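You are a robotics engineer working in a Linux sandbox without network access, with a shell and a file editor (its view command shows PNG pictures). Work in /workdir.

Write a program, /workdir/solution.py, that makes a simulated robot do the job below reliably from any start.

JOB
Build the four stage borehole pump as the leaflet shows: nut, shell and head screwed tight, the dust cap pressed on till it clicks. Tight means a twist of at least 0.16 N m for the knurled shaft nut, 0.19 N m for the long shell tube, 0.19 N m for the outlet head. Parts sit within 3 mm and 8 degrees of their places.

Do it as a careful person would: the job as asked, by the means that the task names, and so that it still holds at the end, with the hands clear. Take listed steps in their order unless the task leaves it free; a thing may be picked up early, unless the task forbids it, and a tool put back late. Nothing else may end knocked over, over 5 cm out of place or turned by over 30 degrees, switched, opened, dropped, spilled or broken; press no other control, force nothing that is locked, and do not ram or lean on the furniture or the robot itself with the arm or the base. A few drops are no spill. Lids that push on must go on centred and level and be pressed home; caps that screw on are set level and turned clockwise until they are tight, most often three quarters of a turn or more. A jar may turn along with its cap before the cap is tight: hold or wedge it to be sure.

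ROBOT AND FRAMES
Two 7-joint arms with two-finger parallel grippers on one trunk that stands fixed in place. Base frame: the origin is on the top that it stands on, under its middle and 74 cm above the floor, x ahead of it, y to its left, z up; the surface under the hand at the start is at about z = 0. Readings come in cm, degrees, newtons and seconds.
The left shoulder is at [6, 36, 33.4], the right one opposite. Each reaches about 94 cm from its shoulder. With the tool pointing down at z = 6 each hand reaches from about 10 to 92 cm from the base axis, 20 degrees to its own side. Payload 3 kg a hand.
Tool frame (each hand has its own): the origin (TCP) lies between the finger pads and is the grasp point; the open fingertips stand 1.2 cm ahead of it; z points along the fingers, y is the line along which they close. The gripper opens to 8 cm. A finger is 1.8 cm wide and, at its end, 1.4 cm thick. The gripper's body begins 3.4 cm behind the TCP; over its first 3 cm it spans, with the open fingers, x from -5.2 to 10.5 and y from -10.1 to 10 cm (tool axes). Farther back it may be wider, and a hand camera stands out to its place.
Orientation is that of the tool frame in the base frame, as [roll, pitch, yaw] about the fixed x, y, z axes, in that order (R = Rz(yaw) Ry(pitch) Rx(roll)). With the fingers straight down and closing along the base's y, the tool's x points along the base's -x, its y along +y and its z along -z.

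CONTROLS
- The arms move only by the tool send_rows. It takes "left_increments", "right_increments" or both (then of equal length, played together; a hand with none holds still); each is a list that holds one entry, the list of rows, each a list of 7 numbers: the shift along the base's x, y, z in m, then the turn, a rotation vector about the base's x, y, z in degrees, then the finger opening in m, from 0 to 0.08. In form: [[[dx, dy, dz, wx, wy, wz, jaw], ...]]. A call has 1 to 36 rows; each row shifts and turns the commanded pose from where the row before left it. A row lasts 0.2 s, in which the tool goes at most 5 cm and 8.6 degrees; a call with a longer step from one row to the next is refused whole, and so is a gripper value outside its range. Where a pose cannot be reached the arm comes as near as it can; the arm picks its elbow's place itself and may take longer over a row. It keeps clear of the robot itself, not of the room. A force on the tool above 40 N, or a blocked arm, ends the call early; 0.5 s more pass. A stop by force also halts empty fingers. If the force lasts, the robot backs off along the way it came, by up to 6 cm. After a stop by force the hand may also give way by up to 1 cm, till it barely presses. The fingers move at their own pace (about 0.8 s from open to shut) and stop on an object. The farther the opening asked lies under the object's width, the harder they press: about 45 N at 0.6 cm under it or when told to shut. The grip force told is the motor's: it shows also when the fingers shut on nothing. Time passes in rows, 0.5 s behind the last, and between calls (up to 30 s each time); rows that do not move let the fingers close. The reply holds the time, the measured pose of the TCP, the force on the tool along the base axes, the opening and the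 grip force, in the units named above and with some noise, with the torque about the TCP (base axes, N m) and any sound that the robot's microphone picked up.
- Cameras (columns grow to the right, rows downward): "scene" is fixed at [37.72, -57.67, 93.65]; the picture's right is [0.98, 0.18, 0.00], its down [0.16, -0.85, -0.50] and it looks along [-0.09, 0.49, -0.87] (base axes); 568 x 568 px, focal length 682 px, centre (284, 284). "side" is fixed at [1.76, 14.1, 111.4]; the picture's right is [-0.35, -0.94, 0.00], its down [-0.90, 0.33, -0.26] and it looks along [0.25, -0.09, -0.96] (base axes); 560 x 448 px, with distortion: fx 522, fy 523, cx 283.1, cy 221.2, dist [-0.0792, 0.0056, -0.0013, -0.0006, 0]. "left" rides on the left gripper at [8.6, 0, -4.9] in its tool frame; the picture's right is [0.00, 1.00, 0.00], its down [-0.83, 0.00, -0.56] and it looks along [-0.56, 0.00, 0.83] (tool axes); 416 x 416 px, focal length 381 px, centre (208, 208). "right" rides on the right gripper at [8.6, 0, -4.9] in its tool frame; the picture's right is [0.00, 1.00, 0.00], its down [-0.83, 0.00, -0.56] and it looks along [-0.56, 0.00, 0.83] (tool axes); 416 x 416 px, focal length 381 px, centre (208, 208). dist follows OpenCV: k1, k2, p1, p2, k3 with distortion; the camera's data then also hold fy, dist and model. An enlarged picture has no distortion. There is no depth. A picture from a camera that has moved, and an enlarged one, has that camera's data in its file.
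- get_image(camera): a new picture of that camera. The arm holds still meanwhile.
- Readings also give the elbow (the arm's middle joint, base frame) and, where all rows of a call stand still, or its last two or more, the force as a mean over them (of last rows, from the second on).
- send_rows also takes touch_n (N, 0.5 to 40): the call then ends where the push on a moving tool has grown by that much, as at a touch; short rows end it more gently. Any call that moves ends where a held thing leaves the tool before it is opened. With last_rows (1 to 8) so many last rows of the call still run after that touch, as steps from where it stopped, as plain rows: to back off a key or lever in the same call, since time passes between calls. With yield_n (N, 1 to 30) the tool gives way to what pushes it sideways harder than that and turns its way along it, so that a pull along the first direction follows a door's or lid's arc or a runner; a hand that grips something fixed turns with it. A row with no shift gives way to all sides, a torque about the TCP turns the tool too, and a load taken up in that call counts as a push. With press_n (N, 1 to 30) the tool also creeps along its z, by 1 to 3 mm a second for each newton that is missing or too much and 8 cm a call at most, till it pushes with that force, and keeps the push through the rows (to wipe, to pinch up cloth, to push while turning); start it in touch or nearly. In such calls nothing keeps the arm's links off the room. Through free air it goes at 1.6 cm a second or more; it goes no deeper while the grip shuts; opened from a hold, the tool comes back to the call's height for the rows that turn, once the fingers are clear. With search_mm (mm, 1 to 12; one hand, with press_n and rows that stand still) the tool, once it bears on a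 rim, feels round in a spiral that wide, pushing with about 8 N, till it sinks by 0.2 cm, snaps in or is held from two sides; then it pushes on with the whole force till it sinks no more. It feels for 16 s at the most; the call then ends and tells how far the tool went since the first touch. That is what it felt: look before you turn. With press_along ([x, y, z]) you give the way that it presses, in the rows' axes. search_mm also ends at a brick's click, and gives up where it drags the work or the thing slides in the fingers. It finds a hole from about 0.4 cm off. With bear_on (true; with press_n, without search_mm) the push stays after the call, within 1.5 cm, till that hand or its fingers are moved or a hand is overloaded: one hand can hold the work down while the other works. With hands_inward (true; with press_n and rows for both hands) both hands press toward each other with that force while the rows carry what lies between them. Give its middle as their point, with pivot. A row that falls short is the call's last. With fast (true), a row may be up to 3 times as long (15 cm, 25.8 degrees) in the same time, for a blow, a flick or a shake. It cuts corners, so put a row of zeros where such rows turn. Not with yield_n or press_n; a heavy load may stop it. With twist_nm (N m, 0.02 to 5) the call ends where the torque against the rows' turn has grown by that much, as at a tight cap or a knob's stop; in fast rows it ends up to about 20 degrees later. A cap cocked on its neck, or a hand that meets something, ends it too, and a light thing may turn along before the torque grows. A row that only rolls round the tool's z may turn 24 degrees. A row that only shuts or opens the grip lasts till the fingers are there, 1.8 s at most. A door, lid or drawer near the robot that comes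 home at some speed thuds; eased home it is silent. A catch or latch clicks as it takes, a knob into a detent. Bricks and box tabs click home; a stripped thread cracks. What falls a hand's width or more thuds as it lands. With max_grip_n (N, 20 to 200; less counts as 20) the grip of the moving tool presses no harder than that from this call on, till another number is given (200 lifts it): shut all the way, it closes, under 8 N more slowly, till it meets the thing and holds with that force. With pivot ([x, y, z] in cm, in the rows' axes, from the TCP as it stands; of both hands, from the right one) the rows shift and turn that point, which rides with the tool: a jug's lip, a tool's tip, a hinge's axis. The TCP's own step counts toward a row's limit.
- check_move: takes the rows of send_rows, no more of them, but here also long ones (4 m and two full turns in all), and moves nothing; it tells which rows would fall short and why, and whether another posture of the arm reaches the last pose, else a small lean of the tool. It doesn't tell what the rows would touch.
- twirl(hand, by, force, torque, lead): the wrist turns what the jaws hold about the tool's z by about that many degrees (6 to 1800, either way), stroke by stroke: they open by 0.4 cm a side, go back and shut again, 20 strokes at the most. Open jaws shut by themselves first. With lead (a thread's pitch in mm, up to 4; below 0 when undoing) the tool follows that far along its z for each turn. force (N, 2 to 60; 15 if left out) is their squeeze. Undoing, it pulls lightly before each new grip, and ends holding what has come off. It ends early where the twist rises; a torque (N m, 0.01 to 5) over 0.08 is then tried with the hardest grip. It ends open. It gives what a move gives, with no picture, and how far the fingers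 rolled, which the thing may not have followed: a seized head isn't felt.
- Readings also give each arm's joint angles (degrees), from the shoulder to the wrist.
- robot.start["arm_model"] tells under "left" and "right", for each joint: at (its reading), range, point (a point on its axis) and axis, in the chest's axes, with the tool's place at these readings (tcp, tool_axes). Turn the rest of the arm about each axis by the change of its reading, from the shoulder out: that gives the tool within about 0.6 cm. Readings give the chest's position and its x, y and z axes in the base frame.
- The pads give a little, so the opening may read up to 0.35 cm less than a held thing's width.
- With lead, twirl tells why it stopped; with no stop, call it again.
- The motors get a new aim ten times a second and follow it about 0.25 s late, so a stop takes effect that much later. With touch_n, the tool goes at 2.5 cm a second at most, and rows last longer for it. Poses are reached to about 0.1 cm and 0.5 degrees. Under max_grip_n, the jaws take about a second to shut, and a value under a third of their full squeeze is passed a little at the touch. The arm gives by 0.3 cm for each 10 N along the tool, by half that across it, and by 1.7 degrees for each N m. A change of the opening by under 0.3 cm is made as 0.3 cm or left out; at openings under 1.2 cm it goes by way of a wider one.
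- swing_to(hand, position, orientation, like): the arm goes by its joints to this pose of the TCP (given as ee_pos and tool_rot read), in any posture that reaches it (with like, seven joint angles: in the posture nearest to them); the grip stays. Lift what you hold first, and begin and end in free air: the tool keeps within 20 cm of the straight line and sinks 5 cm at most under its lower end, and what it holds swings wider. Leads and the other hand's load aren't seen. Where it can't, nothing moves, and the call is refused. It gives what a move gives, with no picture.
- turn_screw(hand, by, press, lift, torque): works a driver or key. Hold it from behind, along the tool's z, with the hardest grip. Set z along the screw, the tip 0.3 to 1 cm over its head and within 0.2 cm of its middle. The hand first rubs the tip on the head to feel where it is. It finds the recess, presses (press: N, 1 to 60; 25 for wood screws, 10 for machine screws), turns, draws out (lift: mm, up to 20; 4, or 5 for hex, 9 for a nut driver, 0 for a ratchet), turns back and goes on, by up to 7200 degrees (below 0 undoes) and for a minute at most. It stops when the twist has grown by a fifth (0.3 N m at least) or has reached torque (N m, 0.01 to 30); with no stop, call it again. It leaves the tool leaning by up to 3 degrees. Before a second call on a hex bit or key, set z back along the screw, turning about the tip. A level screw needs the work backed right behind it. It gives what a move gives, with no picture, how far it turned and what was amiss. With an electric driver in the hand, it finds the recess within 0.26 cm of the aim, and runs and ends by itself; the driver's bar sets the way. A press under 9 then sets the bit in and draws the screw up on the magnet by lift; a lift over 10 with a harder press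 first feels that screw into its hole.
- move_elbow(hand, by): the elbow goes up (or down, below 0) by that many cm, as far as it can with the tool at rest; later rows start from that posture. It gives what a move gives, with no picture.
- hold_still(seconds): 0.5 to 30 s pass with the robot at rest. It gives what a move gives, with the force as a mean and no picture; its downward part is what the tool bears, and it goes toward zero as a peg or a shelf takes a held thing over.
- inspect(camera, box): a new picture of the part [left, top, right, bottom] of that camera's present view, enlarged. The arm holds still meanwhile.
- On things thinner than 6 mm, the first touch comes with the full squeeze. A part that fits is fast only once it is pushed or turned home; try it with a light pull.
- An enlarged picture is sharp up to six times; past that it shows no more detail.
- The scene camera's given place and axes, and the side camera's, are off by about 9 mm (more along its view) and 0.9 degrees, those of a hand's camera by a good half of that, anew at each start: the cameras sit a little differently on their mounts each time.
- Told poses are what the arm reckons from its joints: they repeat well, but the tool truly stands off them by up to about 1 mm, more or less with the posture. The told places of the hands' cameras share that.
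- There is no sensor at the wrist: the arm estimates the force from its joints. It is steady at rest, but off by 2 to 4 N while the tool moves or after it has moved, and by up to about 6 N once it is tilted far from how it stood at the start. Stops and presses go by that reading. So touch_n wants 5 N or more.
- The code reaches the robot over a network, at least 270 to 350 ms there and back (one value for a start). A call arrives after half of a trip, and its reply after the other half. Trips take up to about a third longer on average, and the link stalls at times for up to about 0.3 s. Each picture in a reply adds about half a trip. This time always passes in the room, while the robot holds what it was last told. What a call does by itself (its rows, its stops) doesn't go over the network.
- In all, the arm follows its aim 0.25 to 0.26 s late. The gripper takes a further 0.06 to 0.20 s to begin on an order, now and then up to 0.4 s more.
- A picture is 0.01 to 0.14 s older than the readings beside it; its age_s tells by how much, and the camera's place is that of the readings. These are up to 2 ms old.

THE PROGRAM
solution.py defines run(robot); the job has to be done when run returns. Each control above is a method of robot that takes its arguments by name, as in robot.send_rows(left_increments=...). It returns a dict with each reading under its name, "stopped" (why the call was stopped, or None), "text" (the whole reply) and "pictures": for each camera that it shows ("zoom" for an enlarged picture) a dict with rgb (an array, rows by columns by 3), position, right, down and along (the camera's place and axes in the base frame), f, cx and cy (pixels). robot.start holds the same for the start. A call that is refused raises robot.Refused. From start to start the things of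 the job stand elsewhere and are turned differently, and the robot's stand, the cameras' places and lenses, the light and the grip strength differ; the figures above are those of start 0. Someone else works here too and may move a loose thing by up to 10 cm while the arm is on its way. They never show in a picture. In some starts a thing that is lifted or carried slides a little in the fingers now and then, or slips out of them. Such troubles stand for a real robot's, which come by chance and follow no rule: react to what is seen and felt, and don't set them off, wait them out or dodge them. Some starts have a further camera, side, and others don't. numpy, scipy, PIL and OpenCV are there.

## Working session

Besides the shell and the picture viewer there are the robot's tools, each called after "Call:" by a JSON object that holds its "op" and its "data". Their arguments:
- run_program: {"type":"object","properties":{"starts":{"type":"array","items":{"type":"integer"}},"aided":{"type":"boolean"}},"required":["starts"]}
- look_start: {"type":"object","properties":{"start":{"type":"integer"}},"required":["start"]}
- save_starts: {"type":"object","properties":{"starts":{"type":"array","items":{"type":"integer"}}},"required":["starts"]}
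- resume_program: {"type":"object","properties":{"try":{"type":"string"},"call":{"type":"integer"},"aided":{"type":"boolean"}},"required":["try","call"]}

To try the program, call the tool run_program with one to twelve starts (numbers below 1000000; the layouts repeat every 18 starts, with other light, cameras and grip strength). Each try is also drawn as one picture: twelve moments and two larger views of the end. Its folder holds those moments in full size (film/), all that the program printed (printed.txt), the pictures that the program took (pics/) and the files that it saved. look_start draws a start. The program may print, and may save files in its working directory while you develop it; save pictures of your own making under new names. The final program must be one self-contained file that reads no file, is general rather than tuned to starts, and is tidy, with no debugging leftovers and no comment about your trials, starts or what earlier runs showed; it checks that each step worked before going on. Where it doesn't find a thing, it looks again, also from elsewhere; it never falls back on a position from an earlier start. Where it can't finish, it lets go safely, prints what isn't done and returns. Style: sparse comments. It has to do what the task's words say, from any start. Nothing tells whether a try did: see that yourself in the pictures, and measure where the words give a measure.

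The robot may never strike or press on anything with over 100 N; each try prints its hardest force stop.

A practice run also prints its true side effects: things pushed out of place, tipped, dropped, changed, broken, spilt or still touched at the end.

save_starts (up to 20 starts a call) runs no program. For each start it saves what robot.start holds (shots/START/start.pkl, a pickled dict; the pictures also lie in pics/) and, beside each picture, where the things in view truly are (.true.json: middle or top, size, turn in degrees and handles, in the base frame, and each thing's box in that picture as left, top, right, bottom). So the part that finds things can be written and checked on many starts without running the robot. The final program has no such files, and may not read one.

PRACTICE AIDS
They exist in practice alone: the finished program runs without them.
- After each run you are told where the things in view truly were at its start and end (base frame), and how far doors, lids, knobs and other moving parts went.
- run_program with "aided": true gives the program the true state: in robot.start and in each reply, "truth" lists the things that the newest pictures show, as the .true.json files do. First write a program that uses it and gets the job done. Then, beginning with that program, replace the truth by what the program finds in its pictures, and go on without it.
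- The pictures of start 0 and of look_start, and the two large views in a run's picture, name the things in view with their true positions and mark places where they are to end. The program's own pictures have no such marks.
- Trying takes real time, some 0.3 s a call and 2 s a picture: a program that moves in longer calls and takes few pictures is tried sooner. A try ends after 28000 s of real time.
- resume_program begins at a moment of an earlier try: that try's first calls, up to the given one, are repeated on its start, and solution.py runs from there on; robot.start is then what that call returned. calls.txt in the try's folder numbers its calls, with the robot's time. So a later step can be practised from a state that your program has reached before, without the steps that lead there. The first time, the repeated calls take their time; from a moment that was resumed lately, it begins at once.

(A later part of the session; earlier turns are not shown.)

```bash
cd /workdir; ls; wc -l src/*.py *.py; cat src/a_head.py src/b_arm.py src/c_room.py
```

```text
__pycache__
dev.py
fake.py
keep
kin.py
lib.py
mont.py
pics
runs
shots
show.py
solution.py
src
start0
v
vis.py
xp.py
xp2.py
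   51 src/a_head.py
  140 src/b_arm.py
   67 src/c_room.py
  184 src/d_fit.py
   76 src/e_parts.py
  232 src/f_bot.py
   89 src/h_eyes.py
  183 src/i_hands.py
  108 src/j_job.py
   49 dev.py
   17 fake.py
   18 kin.py
    5 lib.py
   16 mont.py
    7 show.py
   10 solution.py
   19 vis.py
  101 xp.py
   20 xp2.py
 1392 total
"""Builds the four stage borehole pump. Lengths in cm, angles in degrees, base frame."""
import heapq
import itertools

import cv2
import numpy as np
from scipy import ndimage
from scipy.optimize import least_squares
from scipy.spatial.transform import Rotation

HANDS = ('left', 'right')
UP = np.array([0.0, 0.0, 1.0])


class Trouble(Exception):
    """A step did not work."""


def unit(v):
    return v / np.maximum(np.linalg.norm(v, axis=-1, keepdims=True), 1e-12)


def dot(a, b):
    return (a * b).sum(-1)


def wrap(angle, period=360.0):
    return (angle + period / 2) % period - period / 2


def turn(rotvec):
    return Rotation.from_rotvec(np.array(rotvec, float), degrees=True).as_matrix()


def rotvec(R):
    return Rotation.from_matrix(R).as_rotvec(degrees=True)


def heading(yaw):
    return np.array([np.cos(np.radians(yaw)), np.sin(np.radians(yaw)), 0.0])


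def downward(yaw, lean=0.0):
    """Fingers down, the camera looking towards yaw; a positive lean lifts the camera."""
    return turn([0, 0, yaw]) @ turn([0, lean, 0]) @ np.diag([-1.0, 1.0, -1.0])


def yaw_of(R):
    return np.degrees(np.arctan2(-R[0, 1], R[1, 1]))


# ---------------------------------------------------------------- arms and obstacles

JOINT_AXES = np.array([[0, 0, 1], [0, 1, 0], [0, 0, 1], [0, 1, 0], [1, 0, 0], [0, 1, 0], [0, 0, -1]], float)
JOINT_STEPS = np.array([[0, 0, 0], [0, 0, 0], [0, 0, 31.6], [8.25, 0, 0], [38.4, 0, 8.25], [0, 0, 0], [8.8, 0, 0]])
SQUARE = np.array([0, 0, 0, 90, 0, 90, 0.0])
WRIST_TO_TCP, STRAIGHT_ELBOW = 20.7, 26.8
# Balls that cover the links in the square posture: link, offset from its joint, radius.
LINK_BALLS = np.array([
    [0, 0, -7, 0, 6], [0, 0, -2, -1, 6.3], [0, 0, -3, -7, 6], [0, 0, 0, -13, 6],
    [1, 0, 7, 0, 6], [1, 0, 2, 1, 6.3], [1, 0, 3, 7, 6], [1, 0, 0, 13, 6], [1, 0, 0, 18, 6],
    [2, 0, 0, -9, 6], [2, 4, 2, -4, 5.8], [2, 8, 5.5, 0, 5.6], [3, 0, -5.5, 0, 5.6], [3, 0, 0, 0, 5.8],
    [3, 4, -2, 4.5, 5.8], [3, 9.5, 0, 8, 6], [4, -23, 0, 0, 6], [4, -18, 4, 0, 5.2], [4, -13, 8, 0, 4.2],
    [4, -7, 9, 0, 4.2], [4, 0, 7.5, 0, 5.4], [5, 0, 0, 0, 5.6], [5, 4.5, 0, 0, 5.4], [5, 8.8, 0, 4.5, 5.4],
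    [5, 8.8, 0, -1, 5], [6, 0, 0, -6.5, 5]])
HAND_BALLS = np.array(
    [[0, y, z, 2.3] for y in np.linspace(-8.2, 8.2, 7) for z in (-5.3, -8.8)]
    + [[0, -7, -12.8, 2.6], [0, 7, -12.8, 2.6], [-3.5, 0, -5.9, 2.25], [9.4, 0, -6.0, 2.2], [6.8, 0, -7.5, 1.2],
       [4.4, 0, -8.6, 1.4]])


def hand_balls(opening, load=None):
    """Balls in the tool frame that cover the hand, its fingers and what it holds."""
    fingers = [[x, side * (opening / 2 + y), z, r] for side in (-1, 1)
               for x, y, z, r in ((-0.3, 0.7, 0.45, 0.8), (0.3, 0.7, 0.45, 0.8), (0, 1.1, -0.9, 1.2), (0, 1.6, -2.4, 1.3))]
    return np.vstack([HAND_BALLS, fingers] + ([load] if load is not None else []))


def ball_gaps(a, b):
    """Least gap between the balls a (..., n, 4) and b (m, 4), for each ball of a."""
    squares = dot(a[..., :3], a[..., :3])[..., None] + dot(b[:, :3], b[:, :3]) - 2 * a[..., :3] @ b[:, :3].T
    return (np.sqrt(np.maximum(squares, 0)) - b[:, 3]).min(-1) - a[..., 3]


def box_gaps(balls, low, high):
    outside = np.maximum(np.subtract(low, balls[..., :3]), balls[..., :3] - high)
    return np.linalg.norm(np.maximum(outside, 0), axis=-1) + np.minimum(outside.max(-1), 0) - balls[..., 3]


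def post_gaps(balls, posts):
    """Least gap to upright cylinders (x, y, radius, top)."""
    posts = np.asarray(posts, float)
    side = np.hypot(balls[..., 0, None] - posts[:, 0], balls[..., 1, None] - posts[:, 1]) - posts[:, 2]
    over = balls[..., 2, None] - posts[:, 3]
    gaps = np.hypot(np.maximum(side, 0), np.maximum(over, 0)) + np.minimum(np.maximum(side, over), 0)
    return gaps.min(-1) - balls[..., 3]


def placed(balls, p, R):
    """Tool frame balls at tool poses p (..., 3), R (..., 3, 3)."""
    centres = p[..., None, :] + balls[:, :3] @ np.swapaxes(R, -1, -2)
    return np.concatenate([centres, np.broadcast_to(balls[:, 3:], centres.shape[:-1] + (1,))], -1)


class Arm:
    def __init__(self, start, hand):
        model = start['arm_model'][hand]
        self.shoulder = np.add(model['point'][0], start['chest position'])
        self.low, self.high = np.array(model['range']).T
        mirror = np.sign(model['axis'][0][2])
        self.signs = np.array([mirror, 1, mirror, 1, mirror, 1, mirror])

    def frames(self, q):
        angles = np.radians(np.asarray(q) * self.signs - SQUARE)
        R = np.broadcast_to(np.eye(3), angles.shape[:-1] + (3, 3))
        p = self.shoulder
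        points, turns = [], []
        for i, axis in enumerate(JOINT_AXES):
            K = np.cross(np.eye(3), axis)
            a = angles[..., i, None, None]
            p = p + R @ JOINT_STEPS[i]
            R = R @ (np.eye(3) + np.sin(a) * K + (1 - np.cos(a)) * (K @ K))
            points.append(p)
            turns.append(R)
        return np.stack(points, -2), np.stack(turns, -3)

    def shape(self, q):
        """The tool's place and axes and the links' balls."""
        points, turns = self.frames(q)
        link = LINK_BALLS[:, 0].astype(int)
        centres = points[..., link, :] + dot(turns[..., link, :, :], LINK_BALLS[:, None, 1:4])
        balls = np.concatenate([centres, np.broadcast_to(LINK_BALLS[:, 4:], centres.shape[:-1] + (1,))], -1)
        R = turns[..., 6, :, :] * [-1, 1, -1]
        return points[..., 6, :] + WRIST_TO_TCP * R[..., 2], R, balls

    def slack(self, q):
        return np.minimum(q - self.low, self.high - q).min(-1)

    def postures(self, p, R, step=4.0):
        """All postures that reach a pose, sampled along the last joint."""
        q7 = np.radians(np.tile(np.arange(-210, 210, step), 2))[:, None]
        branch = np.repeat([1, -1], len(q7) // 2)
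        offset = -np.cos(q7) * R[:, 0] + np.sin(q7) * R[:, 1]
        axis6 = np.sin(q7) * R[:, 0] + np.cos(q7) * R[:, 1]
        wrist = p - WRIST_TO_TCP * R[:, 2] - 8.8 * offset - self.shoulder
        upper, fore = np.hypot(31.6, 8.25), np.hypot(38.4, 8.25)
        with np.errstate(invalid='ignore'):
            q4 = np.arccos((dot(wrist, wrist) - upper ** 2 - fore ** 2) / (2 * upper * fore))
            q4 += np.arctan2(8.25, 31.6) + np.arctan2(8.25, 38.4)
            c, s = np.cos(q4)[:, None], np.sin(q4)[:, None]
            along, across = 38.4 + 31.6 * c + 8.25 * s, 8.25 + 31.6 * s - 8.25 * c
            a, b = dot(wrist, offset), wrist @ R[:, 2]
            phi = np.arctan2(b, a) + branch * np.arccos(along[:, 0] / np.hypot(a, b))
            f = np.cos(phi)[:, None] * offset + np.sin(phi)[:, None] * R[:, 2]
            n = (wrist - along * f) / across
            u, m = c * f + s * n, s * f - c * n
            q1, q2 = np.arctan2(u[:, 1], u[:, 0]), np.arccos(u[:, 2])
        axis2 = np.stack([-np.sin(q1), np.cos(q1), 0 * q1], -1)
        axis4 = np.cross(u, m)
        q3 = np.arctan2(dot(np.cross(axis2, axis4), u), dot(axis2, axis4))
        q5 = np.arctan2(dot(np.cross(axis4, axis6), f), dot(axis4, axis6))
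        q = np.degrees(np.stack([q1, q2, q3, q4, q5, np.pi / 2 - phi, q7[:, 0]], -1))
        q = np.vstack([q, q * [1, -1, 1, 1, 1, 1, 1] + [180, 0, 180, 0, 0, 0, 0]])
        q[:, :6] = wrap(q[:, :6])
        q *= self.signs
        return q[self.slack(q) > 3]

    def follow(self, q, p, R, step=2.0):
        """Postures on a straight way of the tool, with the least joint motion; None if out of reach."""
        p0, R0, _ = self.shape(q)
        swing = rotvec(R @ R0.T)
        count = int(max(np.linalg.norm(p - p0) / step, np.linalg.norm(swing) / (4 * step))) + 1
        way = [np.array(q, float)]
        for t in np.linspace(0, 1, count + 1)[1:]:
            q = way[-1]
            for _ in range(4):
                points, turns = self.frames(q)
                tool = turns[6] * [-1, 1, -1]
                tcp = points[6] + WRIST_TO_TCP * tool[:, 2]
                axes = dot(turns, JOINT_AXES[:, None]) * self.signs[:, None]
                J = np.hstack([np.cross(axes, tcp - points), 30 * axes]).T
                miss = np.r_[p0 + t * (p - p0) - tcp, 30 * np.radians(rotvec(turn(t * swing) @ R0 @ tool.T))]
                q = q + np.degrees(J.T @ np.linalg.solve(J @ J.T + 0.3 * np.eye(6), miss))
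                if np.linalg.norm(miss) < 0.5:
                    break
            if np.linalg.norm(miss) > 0.5 or self.slack(q) < 1.5 or q[3] < STRAIGHT_ELBOW + 4:
                return None
            way.append(q)
        return np.array(way)


class Room:
    """What the arms have to keep clear of."""

    def __init__(self, arms):
        self.arms = arms
        self.wall_y = arms['left'].shoulder[1] + 14
        self.wall_x = 72.0
        self.leaflet = (50.0, -35.0, 45.0)
        self.pump = [(40, 4, 15, 20)]
        self.things = []
        self.feet = [(arm.shoulder[0], arm.shoulder[1], r, top) for arm in arms.values() for r, top in ((7.4, 6), (6.3, 16))]
        self.feet.append((0, 0, 5.3, 8))
        self.blocks = [((-11, -2.8, 0), (7.5, 2.8, 11))]
        for arm in arms.values():
            x, y, _ = arm.shoulder
            self.blocks += [((x - 16, y - 9.6, 0), (x + 1, y + 9.6, 2.5)), ((x - 14, y - 7.5, 0), (x, y + 7.5, 11))]
        self.mast = np.array([[-1.5 - 0.18 * z, 0, 9 + z, 3.4] for z in range(0, 90, 4)])

    def admit(self, balls):
        """The walls lie beyond what the robot takes up."""
        self.wall_x, self.wall_y = np.maximum((balls[:, :2] + balls[:, 3:]).max(0) + 2, (self.wall_x, self.wall_y))

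    def fixed_gaps(self, balls):
        x, y, z, r = np.moveaxis(balls, -1, 0)
        foot, y0, y1 = self.leaflet
        slope = (foot - x) * np.sin(LEAFLET_SLOPE) + z * np.cos(LEAFLET_SLOPE)
        beside = np.maximum(y0 - y, y - y1)
        face = np.maximum(slope, z - LEAFLET_HEIGHT)
        leaflet = np.hypot(np.maximum(face, 0), np.maximum(beside, 0)) + np.minimum(np.maximum(face, beside), 0)
        gaps = np.minimum.reduce([leaflet, self.wall_y - y, self.wall_x - x, x + 27]) - r
        return np.minimum(gaps, post_gaps(balls, self.pump))

    def stand_gaps(self, balls):
        return np.minimum.reduce([post_gaps(balls, self.feet), ball_gaps(balls, self.mast)]
                                 + [box_gaps(balls, *block) for block in self.blocks])

    def loose_gaps(self, balls, skip=None):
        posts = [post for thing in self.things if thing is not skip for post in thing.posts()]
        gaps = np.full(balls.shape[:-1], 8.0)
        low = balls[..., 2] - balls[..., 3] < 14
        if posts and low.any():
            gaps[low] = post_gaps(balls[low], posts)
        return gaps

    def hand_gap(self, balls, skip=None):
        """Clearance of a placed hand; its body has to stay off the bench, and well off the robot's stand."""
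        body = np.arange(balls.shape[-2]) < len(HAND_BALLS)
        return np.minimum.reduce([self.fixed_gaps(balls), self.loose_gaps(balls, skip), self.stand_gaps(balls) - 2.3 * body,
                                  np.where(body, balls[..., 2] - balls[..., 3], np.inf)]).min(-1)

    def gap(self, hand, q, tool, other, skip=None):
        """Clearance of the postures q (n, 7), with more asked of the links than of the hand; and that to the other arm."""
        p, R, links = self.arms[hand].shape(q)
        held = placed(tool, p, R)
        free = links[:, 4:]
        around = np.minimum.reduce([self.fixed_gaps(free[:, 3:]).min(-1), self.stand_gaps(free[:, 3:]).min(-1) - 1,
                                    self.loose_gaps(free, skip).min(-1), (free[..., 2] - free[..., 3]).min(-1)])
        around = np.minimum(around, (self.wall_y - links[:, 7:, 1] - links[:, 7:, 3]).min(-1))
        front = np.concatenate([links[:, 19:], held], 1)
        own = np.linalg.norm(front[:, :, None, :3] - links[:, None, :9, :3], axis=-1)
        own = (own - front[:, :, None, 3] - links[:, None, :9, 3]).min((1, 2))
        fore = np.linalg.norm(held[:, :, None, :3] - links[:, None, 16:21, :3], axis=-1)
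        fore = (fore - held[:, :, None, 3] - links[:, None, 16:21, 3]).min((1, 2))
        apart = ball_gaps(np.concatenate([links, held], 1), other).min(-1)
        return np.minimum.reduce([self.hand_gap(held, skip), around - 1, own - 0.5, fore + 1, apart - 2]), apart
```

```bash
cd /workdir; cat src/d_fit.py src/e_parts.py
```

```text
# ---------------------------------------------------------------- fitting shapes to pictures

CAMERA_AT = np.array([8.6, 0.0, -4.9])
CAMERA_AXES = turn([0, -34.2, 0]) @ np.array([[0, -1, 0], [1, 0, 0], [0, 0, 1.0]])
CAMERA_F, CAMERA_MIDDLE = 380.6, 208.0


class Shape:
    """A turned part: closed outlines of (radius, height) and straight edges; at the radius core it is hexagonal."""
    CELL = 0.02

    def __init__(self, *outlines, lines=(), core=0.0):
        self.outlines = [np.array(outline, float) for outline in outlines]
        self.lines = np.array(lines, float).reshape(-1, 2, 3)
        corners = np.vstack(self.outlines)
        self.radius, self.height = corners.max(0)
        self.rims = np.unique(corners[(corners[:, 0] > 0) & (corners[:, 0] != core)].round(3), axis=0)
        pairs = np.vstack([np.hstack([o, np.roll(o, -1, 0)]) for o in self.outlines])
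        pairs = pairs[(pairs[:, 0] > 0) & (pairs[:, 0] != core)]
        self.walls = pairs[(pairs[:, 0] == pairs[:, 2]) & (pairs[:, 3] > pairs[:, 1] + 0.25)]
        mask = np.zeros((int(self.height / self.CELL) + 3, 2 * int(self.radius / self.CELL) + 5), np.uint8)
        self.axis = mask.shape[1] // 2
        for outline, side in itertools.product(self.outlines, (1, -1)):
            cv2.fillPoly(mask, [np.round(outline * [side, 1] / self.CELL + [self.axis, 1]).astype(np.int32)], 1)
        self.solid = cv2.erode(mask, np.ones((3, 3), np.uint8)) > 0

    def blocks(self, points, eye):
        """Tells which points the part hides from eye, all in the part's frame."""
        reach = np.r_[np.arange(0.05, 1, 0.05), np.arange(1, 6, 0.1), np.arange(6, 36, 0.2)]
        ray = points[:, None] + reach[:, None] * unit(eye - points)[:, None]
        column = np.round(np.hypot(ray[..., 0], ray[..., 1]) / self.CELL).astype(int) + self.axis
        row = np.round(ray[..., 2] / self.CELL).astype(int) + 1
        rows, columns = self.solid.shape
        return self.solid[np.clip(row, 0, rows - 1), np.minimum(column, columns - 1)].any(1)

    def edges(self, eye, spacing=0.2):
        """Points and directions of the edges that show from eye, all in the part's frame."""
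        points, ways = [], []
        for r, z in self.rims:
            a = np.linspace(0, 2 * np.pi, max(16, int(2 * np.pi * r / spacing)), endpoint=False)
            points.append(np.stack([r * np.cos(a), r * np.sin(a), z + 0 * a], -1))
            ways.append(np.stack([-np.sin(a), np.cos(a), 0 * a], -1))
        lines = list(self.lines)
        away, bearing = np.hypot(eye[0], eye[1]), np.degrees(np.arctan2(eye[1], eye[0]))
        for r, low, _, high in self.walls[self.walls[:, 0] < 0.8 * away]:
            for side in (1, -1):
                foot = r * heading(bearing + side * np.degrees(np.arccos(r / away)))
                lines.append((foot + low * UP, foot + high * UP))
        for a, b in lines:
            count = int(np.linalg.norm(b - a) / spacing) + 1
            points.append(a + (np.arange(count)[:, None] + 0.5) / count * (b - a))
            ways.append(np.tile(unit(b - a), (count, 1)))
        points, ways = np.vstack(points), np.vstack(ways)
        shown = ~self.blocks(points, eye)
        return points[shown], ways[shown]


class Picture:
    """A hand camera's picture; mount is the camera's turn and shift against its told place."""

    def __init__(self, data, mount, width):
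        self.rgb, self.width = data['rgb'], width
        self.tone = cv2.GaussianBlur(self.rgb.astype(np.float32), (0, 0), 0.9) + 25
        self.f, self.centre = data['f'], np.array([data['cx'], data['cy']]) - 0.5
        axes = np.column_stack([data['right'], data['down'], data['along']])
        self.told = np.array(data['position'], float), Rotation.from_matrix(axes).as_matrix()
        self.p, self.R = self.mounted(mount)
        R = self.told[1] @ CAMERA_AXES.T
        self.tool = self.told[0] - R @ CAMERA_AT, R

    def mounted(self, mount):
        p, R = self.told
        return p + R @ mount[3:], R @ turn(mount[:3])

    def pixels(self, seen):
        return self.centre + self.f * seen[..., :2] / np.maximum(seen[..., 2:], 1e-3)

    def project(self, points):
        return self.pixels((points - self.p) @ self.R)

    def ground(self, pixel, z):
        flat = (np.asarray(pixel, float) - self.centre) / self.f
        ray = np.concatenate([flat, np.ones_like(flat[..., :1])], -1) @ self.R.T
        return self.p + ray * (z - self.p[2]) / ray[..., 2:]

    def inside(self, pixels, border=3):
        return ((pixels > border) & (pixels < np.array(self.rgb.shape[1::-1]) - 1 - border)).all(-1)

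    def behind_fingers(self, seen):
        p, R = self.tool
        ray = seen @ self.R.T @ R
        share = np.minimum(np.arange(5, 13, 0.25)[:, None] / np.linalg.norm(ray, axis=1), 1)
        x, y, z = np.moveaxis((self.p - p) @ R + share[..., None] * ray, -1, 0)
        out = np.abs(y) - self.width / 2
        return ((np.abs(x) < 1.05) & (out > -0.1) & (out < 2.1 - 0.35 * z) & (z < 1.35)).any(0)

    def relative(self, p, R, mount=None):
        """A thing's pose in the camera's frame."""
        at, axes = (self.p, self.R) if mount is None else self.mounted(mount)
        return (p - at) @ axes, axes.T @ R

    def sample(self, pixels, image=None):
        flat = pixels.reshape(len(pixels), -1, 2).astype(np.float32)
        values = cv2.remap(self.tone if image is None else image, flat, None, cv2.INTER_LINEAR, borderMode=cv2.BORDER_REPLICATE)
        return values.reshape(*pixels.shape[:-1], -1)

    def contrast(self, pixels, normals, offsets):
        """How clearly, from 0 to 1, an edge crosses each normal at each offset, and how steep it is."""
        along = normals[:, ::-1] * [1, -1]
        line = pixels[:, None] + offsets[:, None] * normals[:, None]

        def band(shift):
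            return sum(self.sample(line + shift * normals[:, None] + t * along[:, None]) for t in (-2, 0, 2)) / 3

        one, other = band(1), band(-1)
        aside = np.linalg.norm(np.log(self.sample(line + 2 * along[:, None]) / self.sample(line - 2 * along[:, None])), axis=-1)
        across = np.maximum(np.linalg.norm(np.log(one / other), axis=-1) - aside / 2, 0)
        return across ** 2 / (across ** 2 + 0.12 ** 2), np.linalg.norm(one - other, axis=-1)


class Sight:
    """The edges of a shape in one picture; place(x) is its pose in the camera's frame, covers are (shape, p, R) around it."""

    def __init__(self, picture, shape, place, covers=()):
        self.picture, self.shape, self.place, self.covers = picture, shape, place, covers

    def lay_out(self, x):
        p, R = self.place(x)
        self.scale = self.picture.f / np.linalg.norm(p + R[:, 2] * self.shape.height / 2)
        points, ways = self.shape.edges(-p @ R, max(0.12, 7 / self.scale))
        seen = p + points @ R.T
        pixels = self.picture.pixels(seen)
        keep = self.picture.inside(pixels) & (seen[:, 2] > 1)
        keep &= ~self.picture.behind_fingers(seen)
        for shape, p, R in self.covers:
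            p, R = self.picture.relative(p, R)
            keep[keep] = ~shape.blocks((seen[keep] - p) @ R, -p @ R)
        self.points, self.ways = points[keep], ways[keep]

    def pixels(self, x, lead=0.0):
        p, R = self.place(x)
        return self.picture.pixels(p + (self.points + lead * self.ways) @ R.T)

    def match(self, x, reach):
        """Looks across each edge, about reach cm to either side, for where the picture has it."""
        self.at = self.pixels(x)
        self.normals = unit(self.pixels(x, 0.01) - self.at)[:, ::-1] * [1, -1]
        self.spread = max(reach * self.scale, 1.0)
        self.offset = self.weight = self.support = np.zeros(0)
        if len(self.at):
            offsets = np.arange(-int(2.5 * self.spread) - 1, int(2.5 * self.spread) + 2, 1.0)
            clear, raw = self.picture.contrast(self.at, self.normals, offsets)
            left, middle, right = raw[:, :-2], raw[:, 1:-1], raw[:, 2:]
            peak = offsets[1:-1] + np.clip((right - left) / (2 * np.maximum(2 * middle - left - right, 1e-6)), -0.5, 0.5)
            odds = clear[:, 1:-1] * (middle >= left) * (middle > right) * np.exp(-0.5 * (peak / self.spread) ** 2)
            self.support = odds.max(1)
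            self.offset = (odds ** 2 * peak).sum(1) / ((odds ** 2).sum(1) + 1e-9)
            self.weight = np.sqrt(self.support / (self.support + 0.3))

    def misses(self, x):
        return self.weight * (dot(self.pixels(x) - self.at, self.normals) - self.offset) / (1.5 * self.spread)


def fit(sights, x, leeway, reaches=(0.2, 0.12, 0.07, 0.04, 0.025, 0.02), prior=None):
    """Moves x till the edges match; returns it with the share of the edges that the pictures bear out."""
    x, leeway = np.array(x, float), np.array(leeway, float)
    prior = x.copy() if prior is None else prior

    def misses(v):
        return np.concatenate([sight.misses(v) for sight in sights] + [(v - prior) / leeway])

    for reach in reaches:
        for sight in sights:
            sight.lay_out(x)
        for _ in range(3):
            for sight in sights:
                sight.match(x, reach)
            now = misses(x)
            J = np.column_stack([(misses(x + step) - now) / step.sum() for step in np.diag(leeway * 1e-3)])
            x -= np.linalg.lstsq(J, now, rcond=None)[0]
    support = np.concatenate([sight.support for sight in sights])
    return x, support.mean() if len(support) > 20 else 0.0


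# ---------------------------------------------------------------- the parts

def polygon(radius, z, sides=6, phase=0.0):
    corners = [radius * heading(phase + 360 * i / sides) + z * UP for i in range(sides + 1)]
    return list(zip(corners, corners[1:]))


def ring(inner, outer, low, high):
    return [(inner, low), (outer, low), (outer, high), (inner, high)]


def dish(bore, floor, top):
    return [(bore, 0), (2.0, 0), (2.03, 0.2), (2.46, 0.2), (2.46, top), (2.2, top), (2.1, top - 0.07), (2.1, floor), (bore, floor)]


SEAT, STAGE, HEX_TOP, SHAFT_TOP, TUBE_LENGTH = 6.8, 2.2, 15.87, 18.2, 13.4
BASE_OUTLINE = [(0, 0.7), (2.82, 0.7), (2.82, 2.97), (2.46, 2.97), (2.46, 6.92), (2.38, 7.0), (2.18, 7.0), (2.1, 6.92), (2.1, SEAT), (0, SEAT)]
SHAFT_OUTLINE = [(0, SEAT), (0.45, SEAT), (0.45, 15.95), (0.4, 16.03), (0.4, 18.04), (0.3, SHAFT_TOP), (0, SHAFT_TOP)]
PLATE = polygon(5.5 * 2 ** 0.5, 0.7, 4, 45)
SHAPES = {
    'sleeve': Shape(ring(2.52, 2.7, 0, 2.79)),
    'bowl': Shape(dish(1.0, 0.5, 1.6)),
    'impeller': Shape([(0.5, 0), (1.85, 0), (1.85, 0.6), (0.8, 0.6), (0.8, 1.7), (0.74, 1.8), (0.5, 1.8)],
                      lines=polygon(0.565, 1.8), core=0.5),
    'diffuser': Shape(dish(0.87, 0.75, 1.0)),
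    'bearing': Shape([(0.56, 0), (2.0, 0), (2.03, 0.2), (2.35, 0.2), (2.35, 0.51), (1.1, 0.51), (1.1, 1.4), (0.56, 1.4)]),
    'nut': Shape(ring(0.44, 1.23, 0, 1.2)),
    'tube': Shape(ring(2.53, 2.74, 0, TUBE_LENGTH)),
    'head': Shape([(0.88, 0), (2.48, 0), (2.48, 0.8), (2.74, 0.8), (2.74, 1.36), (2.1, 1.36), (2.1, 4.2), (1.46, 4.2), (1.35, 4.1),
                   (1.35, 1.4), (0.88, 1.4)]),
    'valve': Shape([(0, 0), (0.8, 0), (0.8, 0.6), (1.21, 0.6), (1.21, 0.92), (0.6, 0.92), (0.6, 4.19), (0, 4.19)]),
    'cap': Shape([(0, 0), (1.3, 0), (1.3, 0.5), (1.85, 0.5), (1.85, 2.07), (0, 2.07)]),
}
# The width between the pads, and how high over the part's foot the fingers end.
GRIPS = {'sleeve': (5.4, 1.4), 'bowl': (4.92, 0.35), 'impeller': (1.6, 0.75), 'diffuser': (4.92, 0.2), 'bearing': (2.2, 0.68),
         'nut': (2.46, 0.2), 'tube': (5.48, 1.6), 'head': (4.5, 2.0), 'valve': (1.2, 3.1), 'cap': (3.7, 0.8)}


def hexagon(phase):
    top = polygon(0.52, HEX_TOP, phase=phase)
    return top + [(a, a * [1, 1, 0] + SEAT * UP) for a, _ in top]


def pump_shape(parts=(), phase=None):
    """The base with the parts (kind, height) that are on it."""
    outlines = [outline + [0, z] for kind, z in parts for outline in SHAPES[kind].outlines]
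    return Shape(BASE_OUTLINE, SHAFT_OUTLINE, *outlines, lines=PLATE + ([] if phase is None else hexagon(phase)), core=0.45)


class Thing:
    """A part; p is the middle of its foot, the z of R its axis. While it is held, both are in the tool frame."""

    def __init__(self, kind, p, R=np.eye(3)):
        self.kind, self.shape, self.p, self.R = kind, SHAPES[kind], np.array(p, float), R

    def middle(self):
        return self.p + self.R[:, 2] * self.shape.height / 2

    def upright(self):
        return self.R[2, 2] > 0.9

    def balls(self):
        r, h = self.shape.radius, self.shape.height
        size = min(r, h / 2, 1.4)
        levels = np.linspace(size, h - size, int((h - 2 * size) / size + 1.9))
        return np.array([[*(self.p + self.R @ ((r - size) * heading(a) + z * UP)), size + 0.2]
                         for a in range(0, 360, 60) for z in levels])

    def posts(self):
        r, h = self.shape.radius, self.shape.height
        if abs(self.R[2, 2]) > 0.7:
            return [(*self.middle()[:2], r, self.middle()[2] + h / 2)]
        ends = np.linspace(min(r / 2, h / 2), max(h - r / 2, h / 2), int(h / r) + 1)
        return [(*(self.p + t * self.R[:, 2])[:2], 1.1 * r, 2 * r) for t in ends]
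```

```bash
cd /workdir; cat src/f_bot.py src/h_eyes.py
```

```text
# ---------------------------------------------------------------- motion

SWING_APART = 9.5


def strain(arm, q):
    """How awkward postures are."""
    tight = np.maximum(20 - np.minimum(q - arm.low, arm.high - q), 0)
    stretch = np.maximum(STRAIGHT_ELBOW + 30 - q[..., 3], 0)
    return ((tight ** 2).sum(-1) + stretch ** 2) / 200 + (np.abs(q[..., 2]) + np.abs(q[..., 4])) / 60 + (q[..., 4] / 60) ** 2


class Body:
    """The robot, its last readings and what it knows of the room."""

    def __init__(self, robot):
        self.robot = robot
        self.last = robot.start
        self.arms = {hand: Arm(robot.start, hand) for hand in HANDS}
        self.room = Room(self.arms)
        self.aim = {hand: self.pose(hand) for hand in HANDS}
        self.jaw = {hand: self.width(hand) for hand in HANDS}
        self.load = dict.fromkeys(HANDS)
        self.stations = {}
        for hand in HANDS:
            p, R, links = self.arms[hand].shape(self.joints(hand))
            self.room.admit(np.vstack([links, placed(hand_balls(8), p, R)]))
        self.parked = {'left': np.array([0, -32, 0, 115, 0, 90, -20.0]), 'right': np.array([-40, -30, 0, 136, 0, 74, 0.0])}

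    def pose(self, hand):
        return (np.array(self.last[hand + '_ee_pos']),
                Rotation.from_euler('xyz', self.last[hand + '_tool_rot'], degrees=True).as_matrix())

    def joints(self, hand):
        return np.array(self.last[hand + '_joint angles'])

    def width(self, hand):
        return self.last[hand + '_grip_width']

    def force(self, hand):
        return np.array(self.last[hand + '_contact_force'])

    def call(self, name, **arguments):
        try:
            self.last = getattr(self.robot, name)(**arguments)
        except self.robot.Refused as refusal:
            raise Trouble(f'{name} was refused: {refusal}') from None
        return self.last

    def rows(self, hand, rows, **options):
        """Plays rows of shift (cm) and turn; returns why they were stopped, or None."""
        for first in range(0, len(rows), 36):
            part = np.array(rows[first:first + 36], float)
            sent = [[*(row[:3] / 100).tolist(), *row[3:].tolist(), min(self.jaw[hand], 8) / 100] for row in part]
            reply = self.call('send_rows', **{hand + '_increments': [sent]}, **options)
            p, R = self.aim[hand]
            for row in part:
                p, R = p + row[:3], turn(row[3:]) @ R
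            self.aim[hand] = p, R
            if reply['stopped'] or 'press_n' in options or np.linalg.norm(p - self.pose(hand)[0]) > 1:
                self.aim[hand] = self.pose(hand)
            if reply['stopped']:
                return reply['stopped']
        return None

    def steps(self, hand, p, R=None, step=3.0):
        p0, R0 = self.aim[hand]
        shift, swing = p - p0, np.zeros(3) if R is None else rotvec(R @ R0.T)
        count = int(max(np.linalg.norm(shift) / step, np.linalg.norm(swing) / 8)) + 1
        return [np.r_[shift, swing] / count] * count

    def line(self, hand, p, R=None, step=3.0, **options):
        return self.rows(hand, self.steps(hand, p, R, step), **options)

    def trim(self, hand, p, R):
        """Works off what the arm lacks of a pose."""
        for _ in range(3):
            at, turned = self.pose(hand)
            if np.linalg.norm(p - at) < 0.045 and np.linalg.norm(rotvec(R @ turned.T)) < 0.35:
                return
            self.line(hand, self.aim[hand][0] + 0.8 * (p - at), turn(0.8 * rotvec(R @ turned.T)) @ self.aim[hand][1])

    def grip(self, hand, opening, **options):
        self.jaw[hand] = opening
        self.rows(hand, [np.zeros(6)], **options)
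        return self.width(hand)

    def gaps(self, hand, q, skip=None, opening=None, alone=False):
        """Clearance of postures, overall and to the other arm; alone takes that one as parked."""
        other = HANDS[hand == 'left']
        p, R, links = self.arms[other].shape(self.parked[other] if alone else self.joints(other))
        balls = np.vstack([links, placed(hand_balls(self.width(other), self.load[other]), p, R)])
        tool = hand_balls(self.width(hand) if opening is None else opening, self.load[hand])
        return self.room.gap(hand, np.atleast_2d(q), tool, balls, skip)

    def postures(self, hand, p, R, need=0.5, **options):
        """Clear postures for a pose, the best first, with their costs."""
        arm = self.arms[hand]
        q = arm.postures(p, R, 2.0)
        q = q[np.argsort(strain(arm, q))[:24]]
        if not len(q):
            return q, np.zeros(0)
        gap, apart = self.gaps(hand, q, **options)
        cost = strain(arm, q) + 0.3 * np.maximum(3 - gap, 0) + 2 * np.maximum(1 - gap, 0) + 0.1 * np.maximum(SWING_APART - apart, 0)
        order = [i for i in np.argsort(cost) if gap[i] > need]
        return q[order], cost[order]

    def clear(self, hand, q, margin, apart=0.0):
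        """Whether a run of postures keeps a margin, of which less is asked near ends that are tight themselves."""
        gap, between = self.gaps(hand, q)
        travel = np.abs(q - q[0]).max(1)
        ends = np.minimum(gap[0] + travel / 30, gap[-1] + (travel[-1] - travel) / 30) - 0.3
        return bool((gap >= np.minimum(margin, ends)).all() and between.min() > apart)

    def clear_swing(self, hand, a, b, margin, shunned):
        if any(np.abs(end - q).max() < 4 for q in shunned for end in (a, b)):
            return False
        t = np.linspace(0, 1, int(np.abs(b - a).max() / 2.5) + 3)[:, None]
        q = a + t * (b - a)
        p, R, _ = self.arms[hand].shape(q)
        if (np.linalg.norm(p - p[0] - t * (p[-1] - p[0]), axis=1).max() > 16 or p[:, 2].min() < min(p[[0, -1], 2]) - 3
                or R[:, 2, 2].max() > R[[0, -1], 2, 2].max() + 0.25):
            return False
        return self.clear(hand, q, margin, SWING_APART)

    def waypoints(self, hand):
        if hand not in self.stations:
            arm, found = self.arms[hand], []
            for reach, bearing, z, yaw in itertools.product((36, 52), range(-110, 111, 22), (24, 40), (-70, 0, 70)):
                q = arm.postures(arm.shoulder * [1, 1, 0] + reach * heading(bearing) + z * UP, downward(bearing + yaw))
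                if len(q):
                    elbow = arm.frames(q)[0][:, 3, 1]
                    found.append(q[np.argmin(strain(arm, q) + 0.3 * np.maximum(elbow - self.room.wall_y + 12, 0))])
            self.stations[hand] = np.array(found)
        return self.stations[hand]

    def escapes(self, hand, q, margin, tries):
        """A tree of clear straight ways from q, as postures and the index of each one's parent."""
        arm, chance = self.arms[hand], np.random.default_rng(tries)
        p, R, _ = arm.shape(q)
        out, home = unit((p - arm.shoulder) * [1, 1, 0]), unit(([36, arm.shoulder[1] / 4, 0] - p) * [1, 1, 0])
        shifts = [8 * UP, 16 * UP, 26 * UP, 10 * out + 5 * UP, 14 * out + 18 * UP, -10 * R[:, 2] + 2 * UP, -12 * out + 8 * UP]
        shifts += [length * home + rise * UP for length, rise in ((7, 3), (14, 2), (14, 8), (22, 5), (22, 16), (30, 12))]
        nodes, parents, scores = [q], [None], [0.0]
        for i in range(len(shifts) + tries):
            if i < len(shifts):
                parent, shift, swing = 0, shifts[i], np.zeros(3)
            else:
                parent = int(np.argmax(scores + chance.normal(0, 4, len(scores))))
                shift, swing = chance.normal(0, 7, 3) + 3 * UP, chance.normal(0, 1, 3) * [8, 8, 20]
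            p, R, _ = arm.shape(nodes[parent])
            way = arm.follow(nodes[parent], p + shift, turn(swing) @ R)
            if way is not None and self.clear(hand, way, margin):
                gap, apart = self.gaps(hand, way[-1])
                if gap[0] > margin:
                    nodes.append(way[-1])
                    parents.append(parent)
                    scores.append(min(gap[0], 6) + min(apart[0], 14) - strain(arm, way[-1]))
        return nodes, parents

    def route(self, hand, goal, margin, tries, shunned):
        """Legs (straight or not, posture) to the goal, by a lazy search over waypoints; None if there is no way."""
        arm, start = self.arms[hand], self.joints(hand)
        way = arm.follow(start, *arm.shape(goal)[:2]) if np.abs(goal - start).max() < 45 else None
        if way is not None and np.abs(way[-1] - goal).max() < 12 and self.clear(hand, way, margin):
            return [(True, goal)]
        if self.clear_swing(hand, start, goal, margin, shunned):
            return [(False, goal)]
        (exits, after), (entries, before) = (self.escapes(hand, q, margin, tries) for q in (start, goal))
        stations, end = self.waypoints(hand), len(exits)
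        nodes = np.vstack([*exits, *entries, stations[self.gaps(hand, stations)[0] > margin]])
        straight = {(a, b) for b, a in enumerate(after) if b} | {(end + a, end + b) for a, b in enumerate(before) if a}
        cost = np.linalg.norm((nodes[:, None] - nodes) * [1, 1, 0.8, 1, 0.5, 0.5, 0.3], axis=-1) + 20
        usable = np.flatnonzero(self.gaps(hand, nodes)[1] > SWING_APART)
        queue, reached = [(0.0, 0.0, [0])], set()
        for _ in range(600):
            while queue and queue[0][2][-1] in reached:
                heapq.heappop(queue)
            if not queue:
                break
            _, spent, path = heapq.heappop(queue)
            node = path[-1]
            if node and tuple(path[-2:]) not in straight and not self.clear_swing(hand, *nodes[path[-2:]], margin, shunned):
                continue
            if node == end:
                return [(leg in straight, nodes[leg[1]]) for leg in zip(path, path[1:])]
            reached.add(node)
            for other in {b for a, b in straight if a == node} | set(usable if node in usable else ()):
                total = spent + cost[node, other]
                heapq.heappush(queue, (total + 1.5 * cost[other, end] * (other != end), total, path + [int(other)]))
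        return None

    def travel(self, hand, goal):
        shunned = []
        for _ in range(8):
            routes = (self.route(hand, goal, *effort, shunned) for effort in ((2.0, 0), (2.0, 40), (0.7, 0), (0.7, 120)))
            route = next(filter(None, routes), None)
            for straight, q in route or ():
                p, R, _ = self.arms[hand].shape(q)
                if straight:
                    stopped = self.line(hand, p, R)
                else:
                    angles = Rotation.from_matrix(R).as_euler('xyz', degrees=True)
                    try:
                        reply = self.call('swing_to', hand=hand, position=p.tolist(), orientation=angles.tolist(), like=q.tolist())
                    except Trouble:
                        shunned += [q] + [self.joints(hand)] * (len(shunned) > 0)
                        break
                    stopped = reply['stopped']
                    self.aim[hand] = self.pose(hand) if stopped else (p, R)
                if stopped:
                    raise Trouble(stopped)
            else:
                if route:
                    return
                break
        raise Trouble(f'no clear way for the {hand} arm')

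    def go(self, hand, p, R, need=0.5):
        q, _ = self.postures(hand, np.asarray(p, float), R, need)
        if not len(q):
            raise Trouble(f'the {hand} hand cannot get to {np.round(p)}')
        self.travel(hand, q[0])

    def park(self, hand):
        if np.abs(self.joints(hand) - self.parked[hand]).max() > 12:
            self.travel(hand, self.parked[hand])

    def use(self, hand):
        self.park(HANDS[hand == 'left'])


# ---------------------------------------------------------------- looking

SURVEY = [('right', 42, -14), ('right', 44, -42), ('right', 16, -44), ('right', 10, -14), ('right', 12, 14),
          ('left', 42, 14), ('left', 44, 42), ('left', 22, 42)]


def view_pose(target, bearing, elevation, distance):
    """The tool pose whose camera looks at the target."""
    R = downward(bearing, elevation - 55.8)
    return target - R @ (CAMERA_AT + distance * CAMERA_AXES[:, 2]), R


def sight(picture, shape, pose, *covers):
    """pose(x) is the shape's pose in the base frame."""
    return Sight(picture, shape, lambda x: picture.relative(*pose(x)), covers)


class Eyes(Body):
    def __init__(self, robot):
        super().__init__(robot)
        self.mount = {hand: np.zeros(6) for hand in HANDS}
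        self.base = {}
        self.base_yaw, self.phase = 0.0, None

    def snap(self, hand, around=None, half=None):
        """A picture from a hand's camera, enlarged round a point if one is given."""
        self.call('hold_still', seconds=0.5)
        p, R = self.pose(hand)
        if around is None:
            reply = self.robot.get_image(camera=hand)
        else:
            seen = (around - p - R @ CAMERA_AT) @ R @ CAMERA_AXES
            size = np.clip(CAMERA_F * half / seen[2], 36, CAMERA_MIDDLE)
            u, v = np.clip(CAMERA_MIDDLE + CAMERA_F * seen[:2] / seen[2], size, 2 * CAMERA_MIDDLE - size)
            reply = self.robot.inspect(camera=hand, box=[int(c) for c in (u - size, v - size, u + size, v + size)])
        picture = Picture(next(iter(reply['pictures'].values())), self.mount[hand], self.width(hand))
        picture.drift = p - picture.tool[0]
        return picture

    def vantage(self, hand, target, distance, elevations, bearings=range(0, 360, 30)):
        """Goes to the handiest pose from which the camera has a free view of the target."""
        arm, other = self.arms[hand], HANDS[hand == 'left']
        blockers = np.vstack([self.arms[other].shape(self.parked[other])[2], self.room.mast])
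        best = None
        for (rank, elevation), bearing in itertools.product(enumerate(elevations), bearings):
            p, R = view_pose(target, bearing, elevation, distance)
            if best and 0.5 * rank > best[0] or self.room.hand_gap(placed(hand_balls(8), p, R)) < 1.5:
                continue
            q, cost = self.postures(hand, p, R, 1.0, alone=True)
            if len(q):
                ray = np.linspace(np.r_[p + R @ CAMERA_AT, 0], np.r_[target, 0], 12)[2:]
                free = min(ball_gaps(ray, np.vstack([blockers, arm.shape(q[0])[2][:21]])).min(), 6)
                cost = cost[0] + 0.5 * rank + 0.3 * (6 - free) + np.abs(q[0] - self.joints(hand)).max() / 100
                if best is None or cost < best[0]:
                    best = cost, q[0]
        if best is None:
            raise Trouble(f'the {hand} camera has no view of {np.round(target)}')
        self.use(hand)
        self.travel(hand, best[1])

    def calibrate(self, hand, base):
        """Finds how the camera sits on its hand, and where that hand has the pump's axis."""
        ahead = np.degrees(np.arctan2(*(base - self.arms[hand].shoulder)[1::-1]))
        outward = -np.sign(ahead)
        pictures = []
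        self.use(hand)
        for yaw, lean, height, back in ((90, 0, 3.5, 0), (0, 25, 16, 0), (-90, 0, 3.5, 0), (-20, -22, 3, 10)):
            R = downward(ahead + outward * yaw, lean)
            self.go(hand, base + (SHAFT_TOP + height) * UP - back * heading(yaw_of(R)), R)
            pictures.append(self.snap(hand, base + 9 * UP, 13))

        def sights(shape):
            return [Sight(picture, shape, lambda x, picture=picture: picture.relative(x[:3], turn([0, 0, x[3]]), x[4:]))
                    for picture in pictures]

        guess, leeway = np.r_[base[:2], 0, self.base_yaw, np.zeros(6)], np.array([1, 1, 0.01, 2, 1, 1, 1, 0.5, 0.5, 0.5])
        x, support = fit(sights(pump_shape()), guess, leeway, (0.7, 0.5, 0.35, 0.25, 0.15, 0.1, 0.06))
        if self.phase is None:
            phases = np.arange(0, 60, 3)
            marks = [fit(sights(Shape(SHAFT_OUTLINE, lines=hexagon(phase), core=0.45)), x, leeway / 100, [0.02])[1] for phase in phases]
            self.phase = phases[np.argmax(ndimage.gaussian_filter1d(marks, 1, mode='wrap'))]
            print('phase', self.phase, np.round(marks, 2))
        x, support = fit(sights(pump_shape((), self.phase)), x, leeway, (0.06, 0.04, 0.03), guess)
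        print('calibrated', hand, x.round(3), support)
        if support < 0.3:
            raise Trouble(f'the {hand} camera does not make out the pump base')
        self.base[hand], self.base_yaw, self.mount[hand] = x[:3], x[3], x[4:]
```

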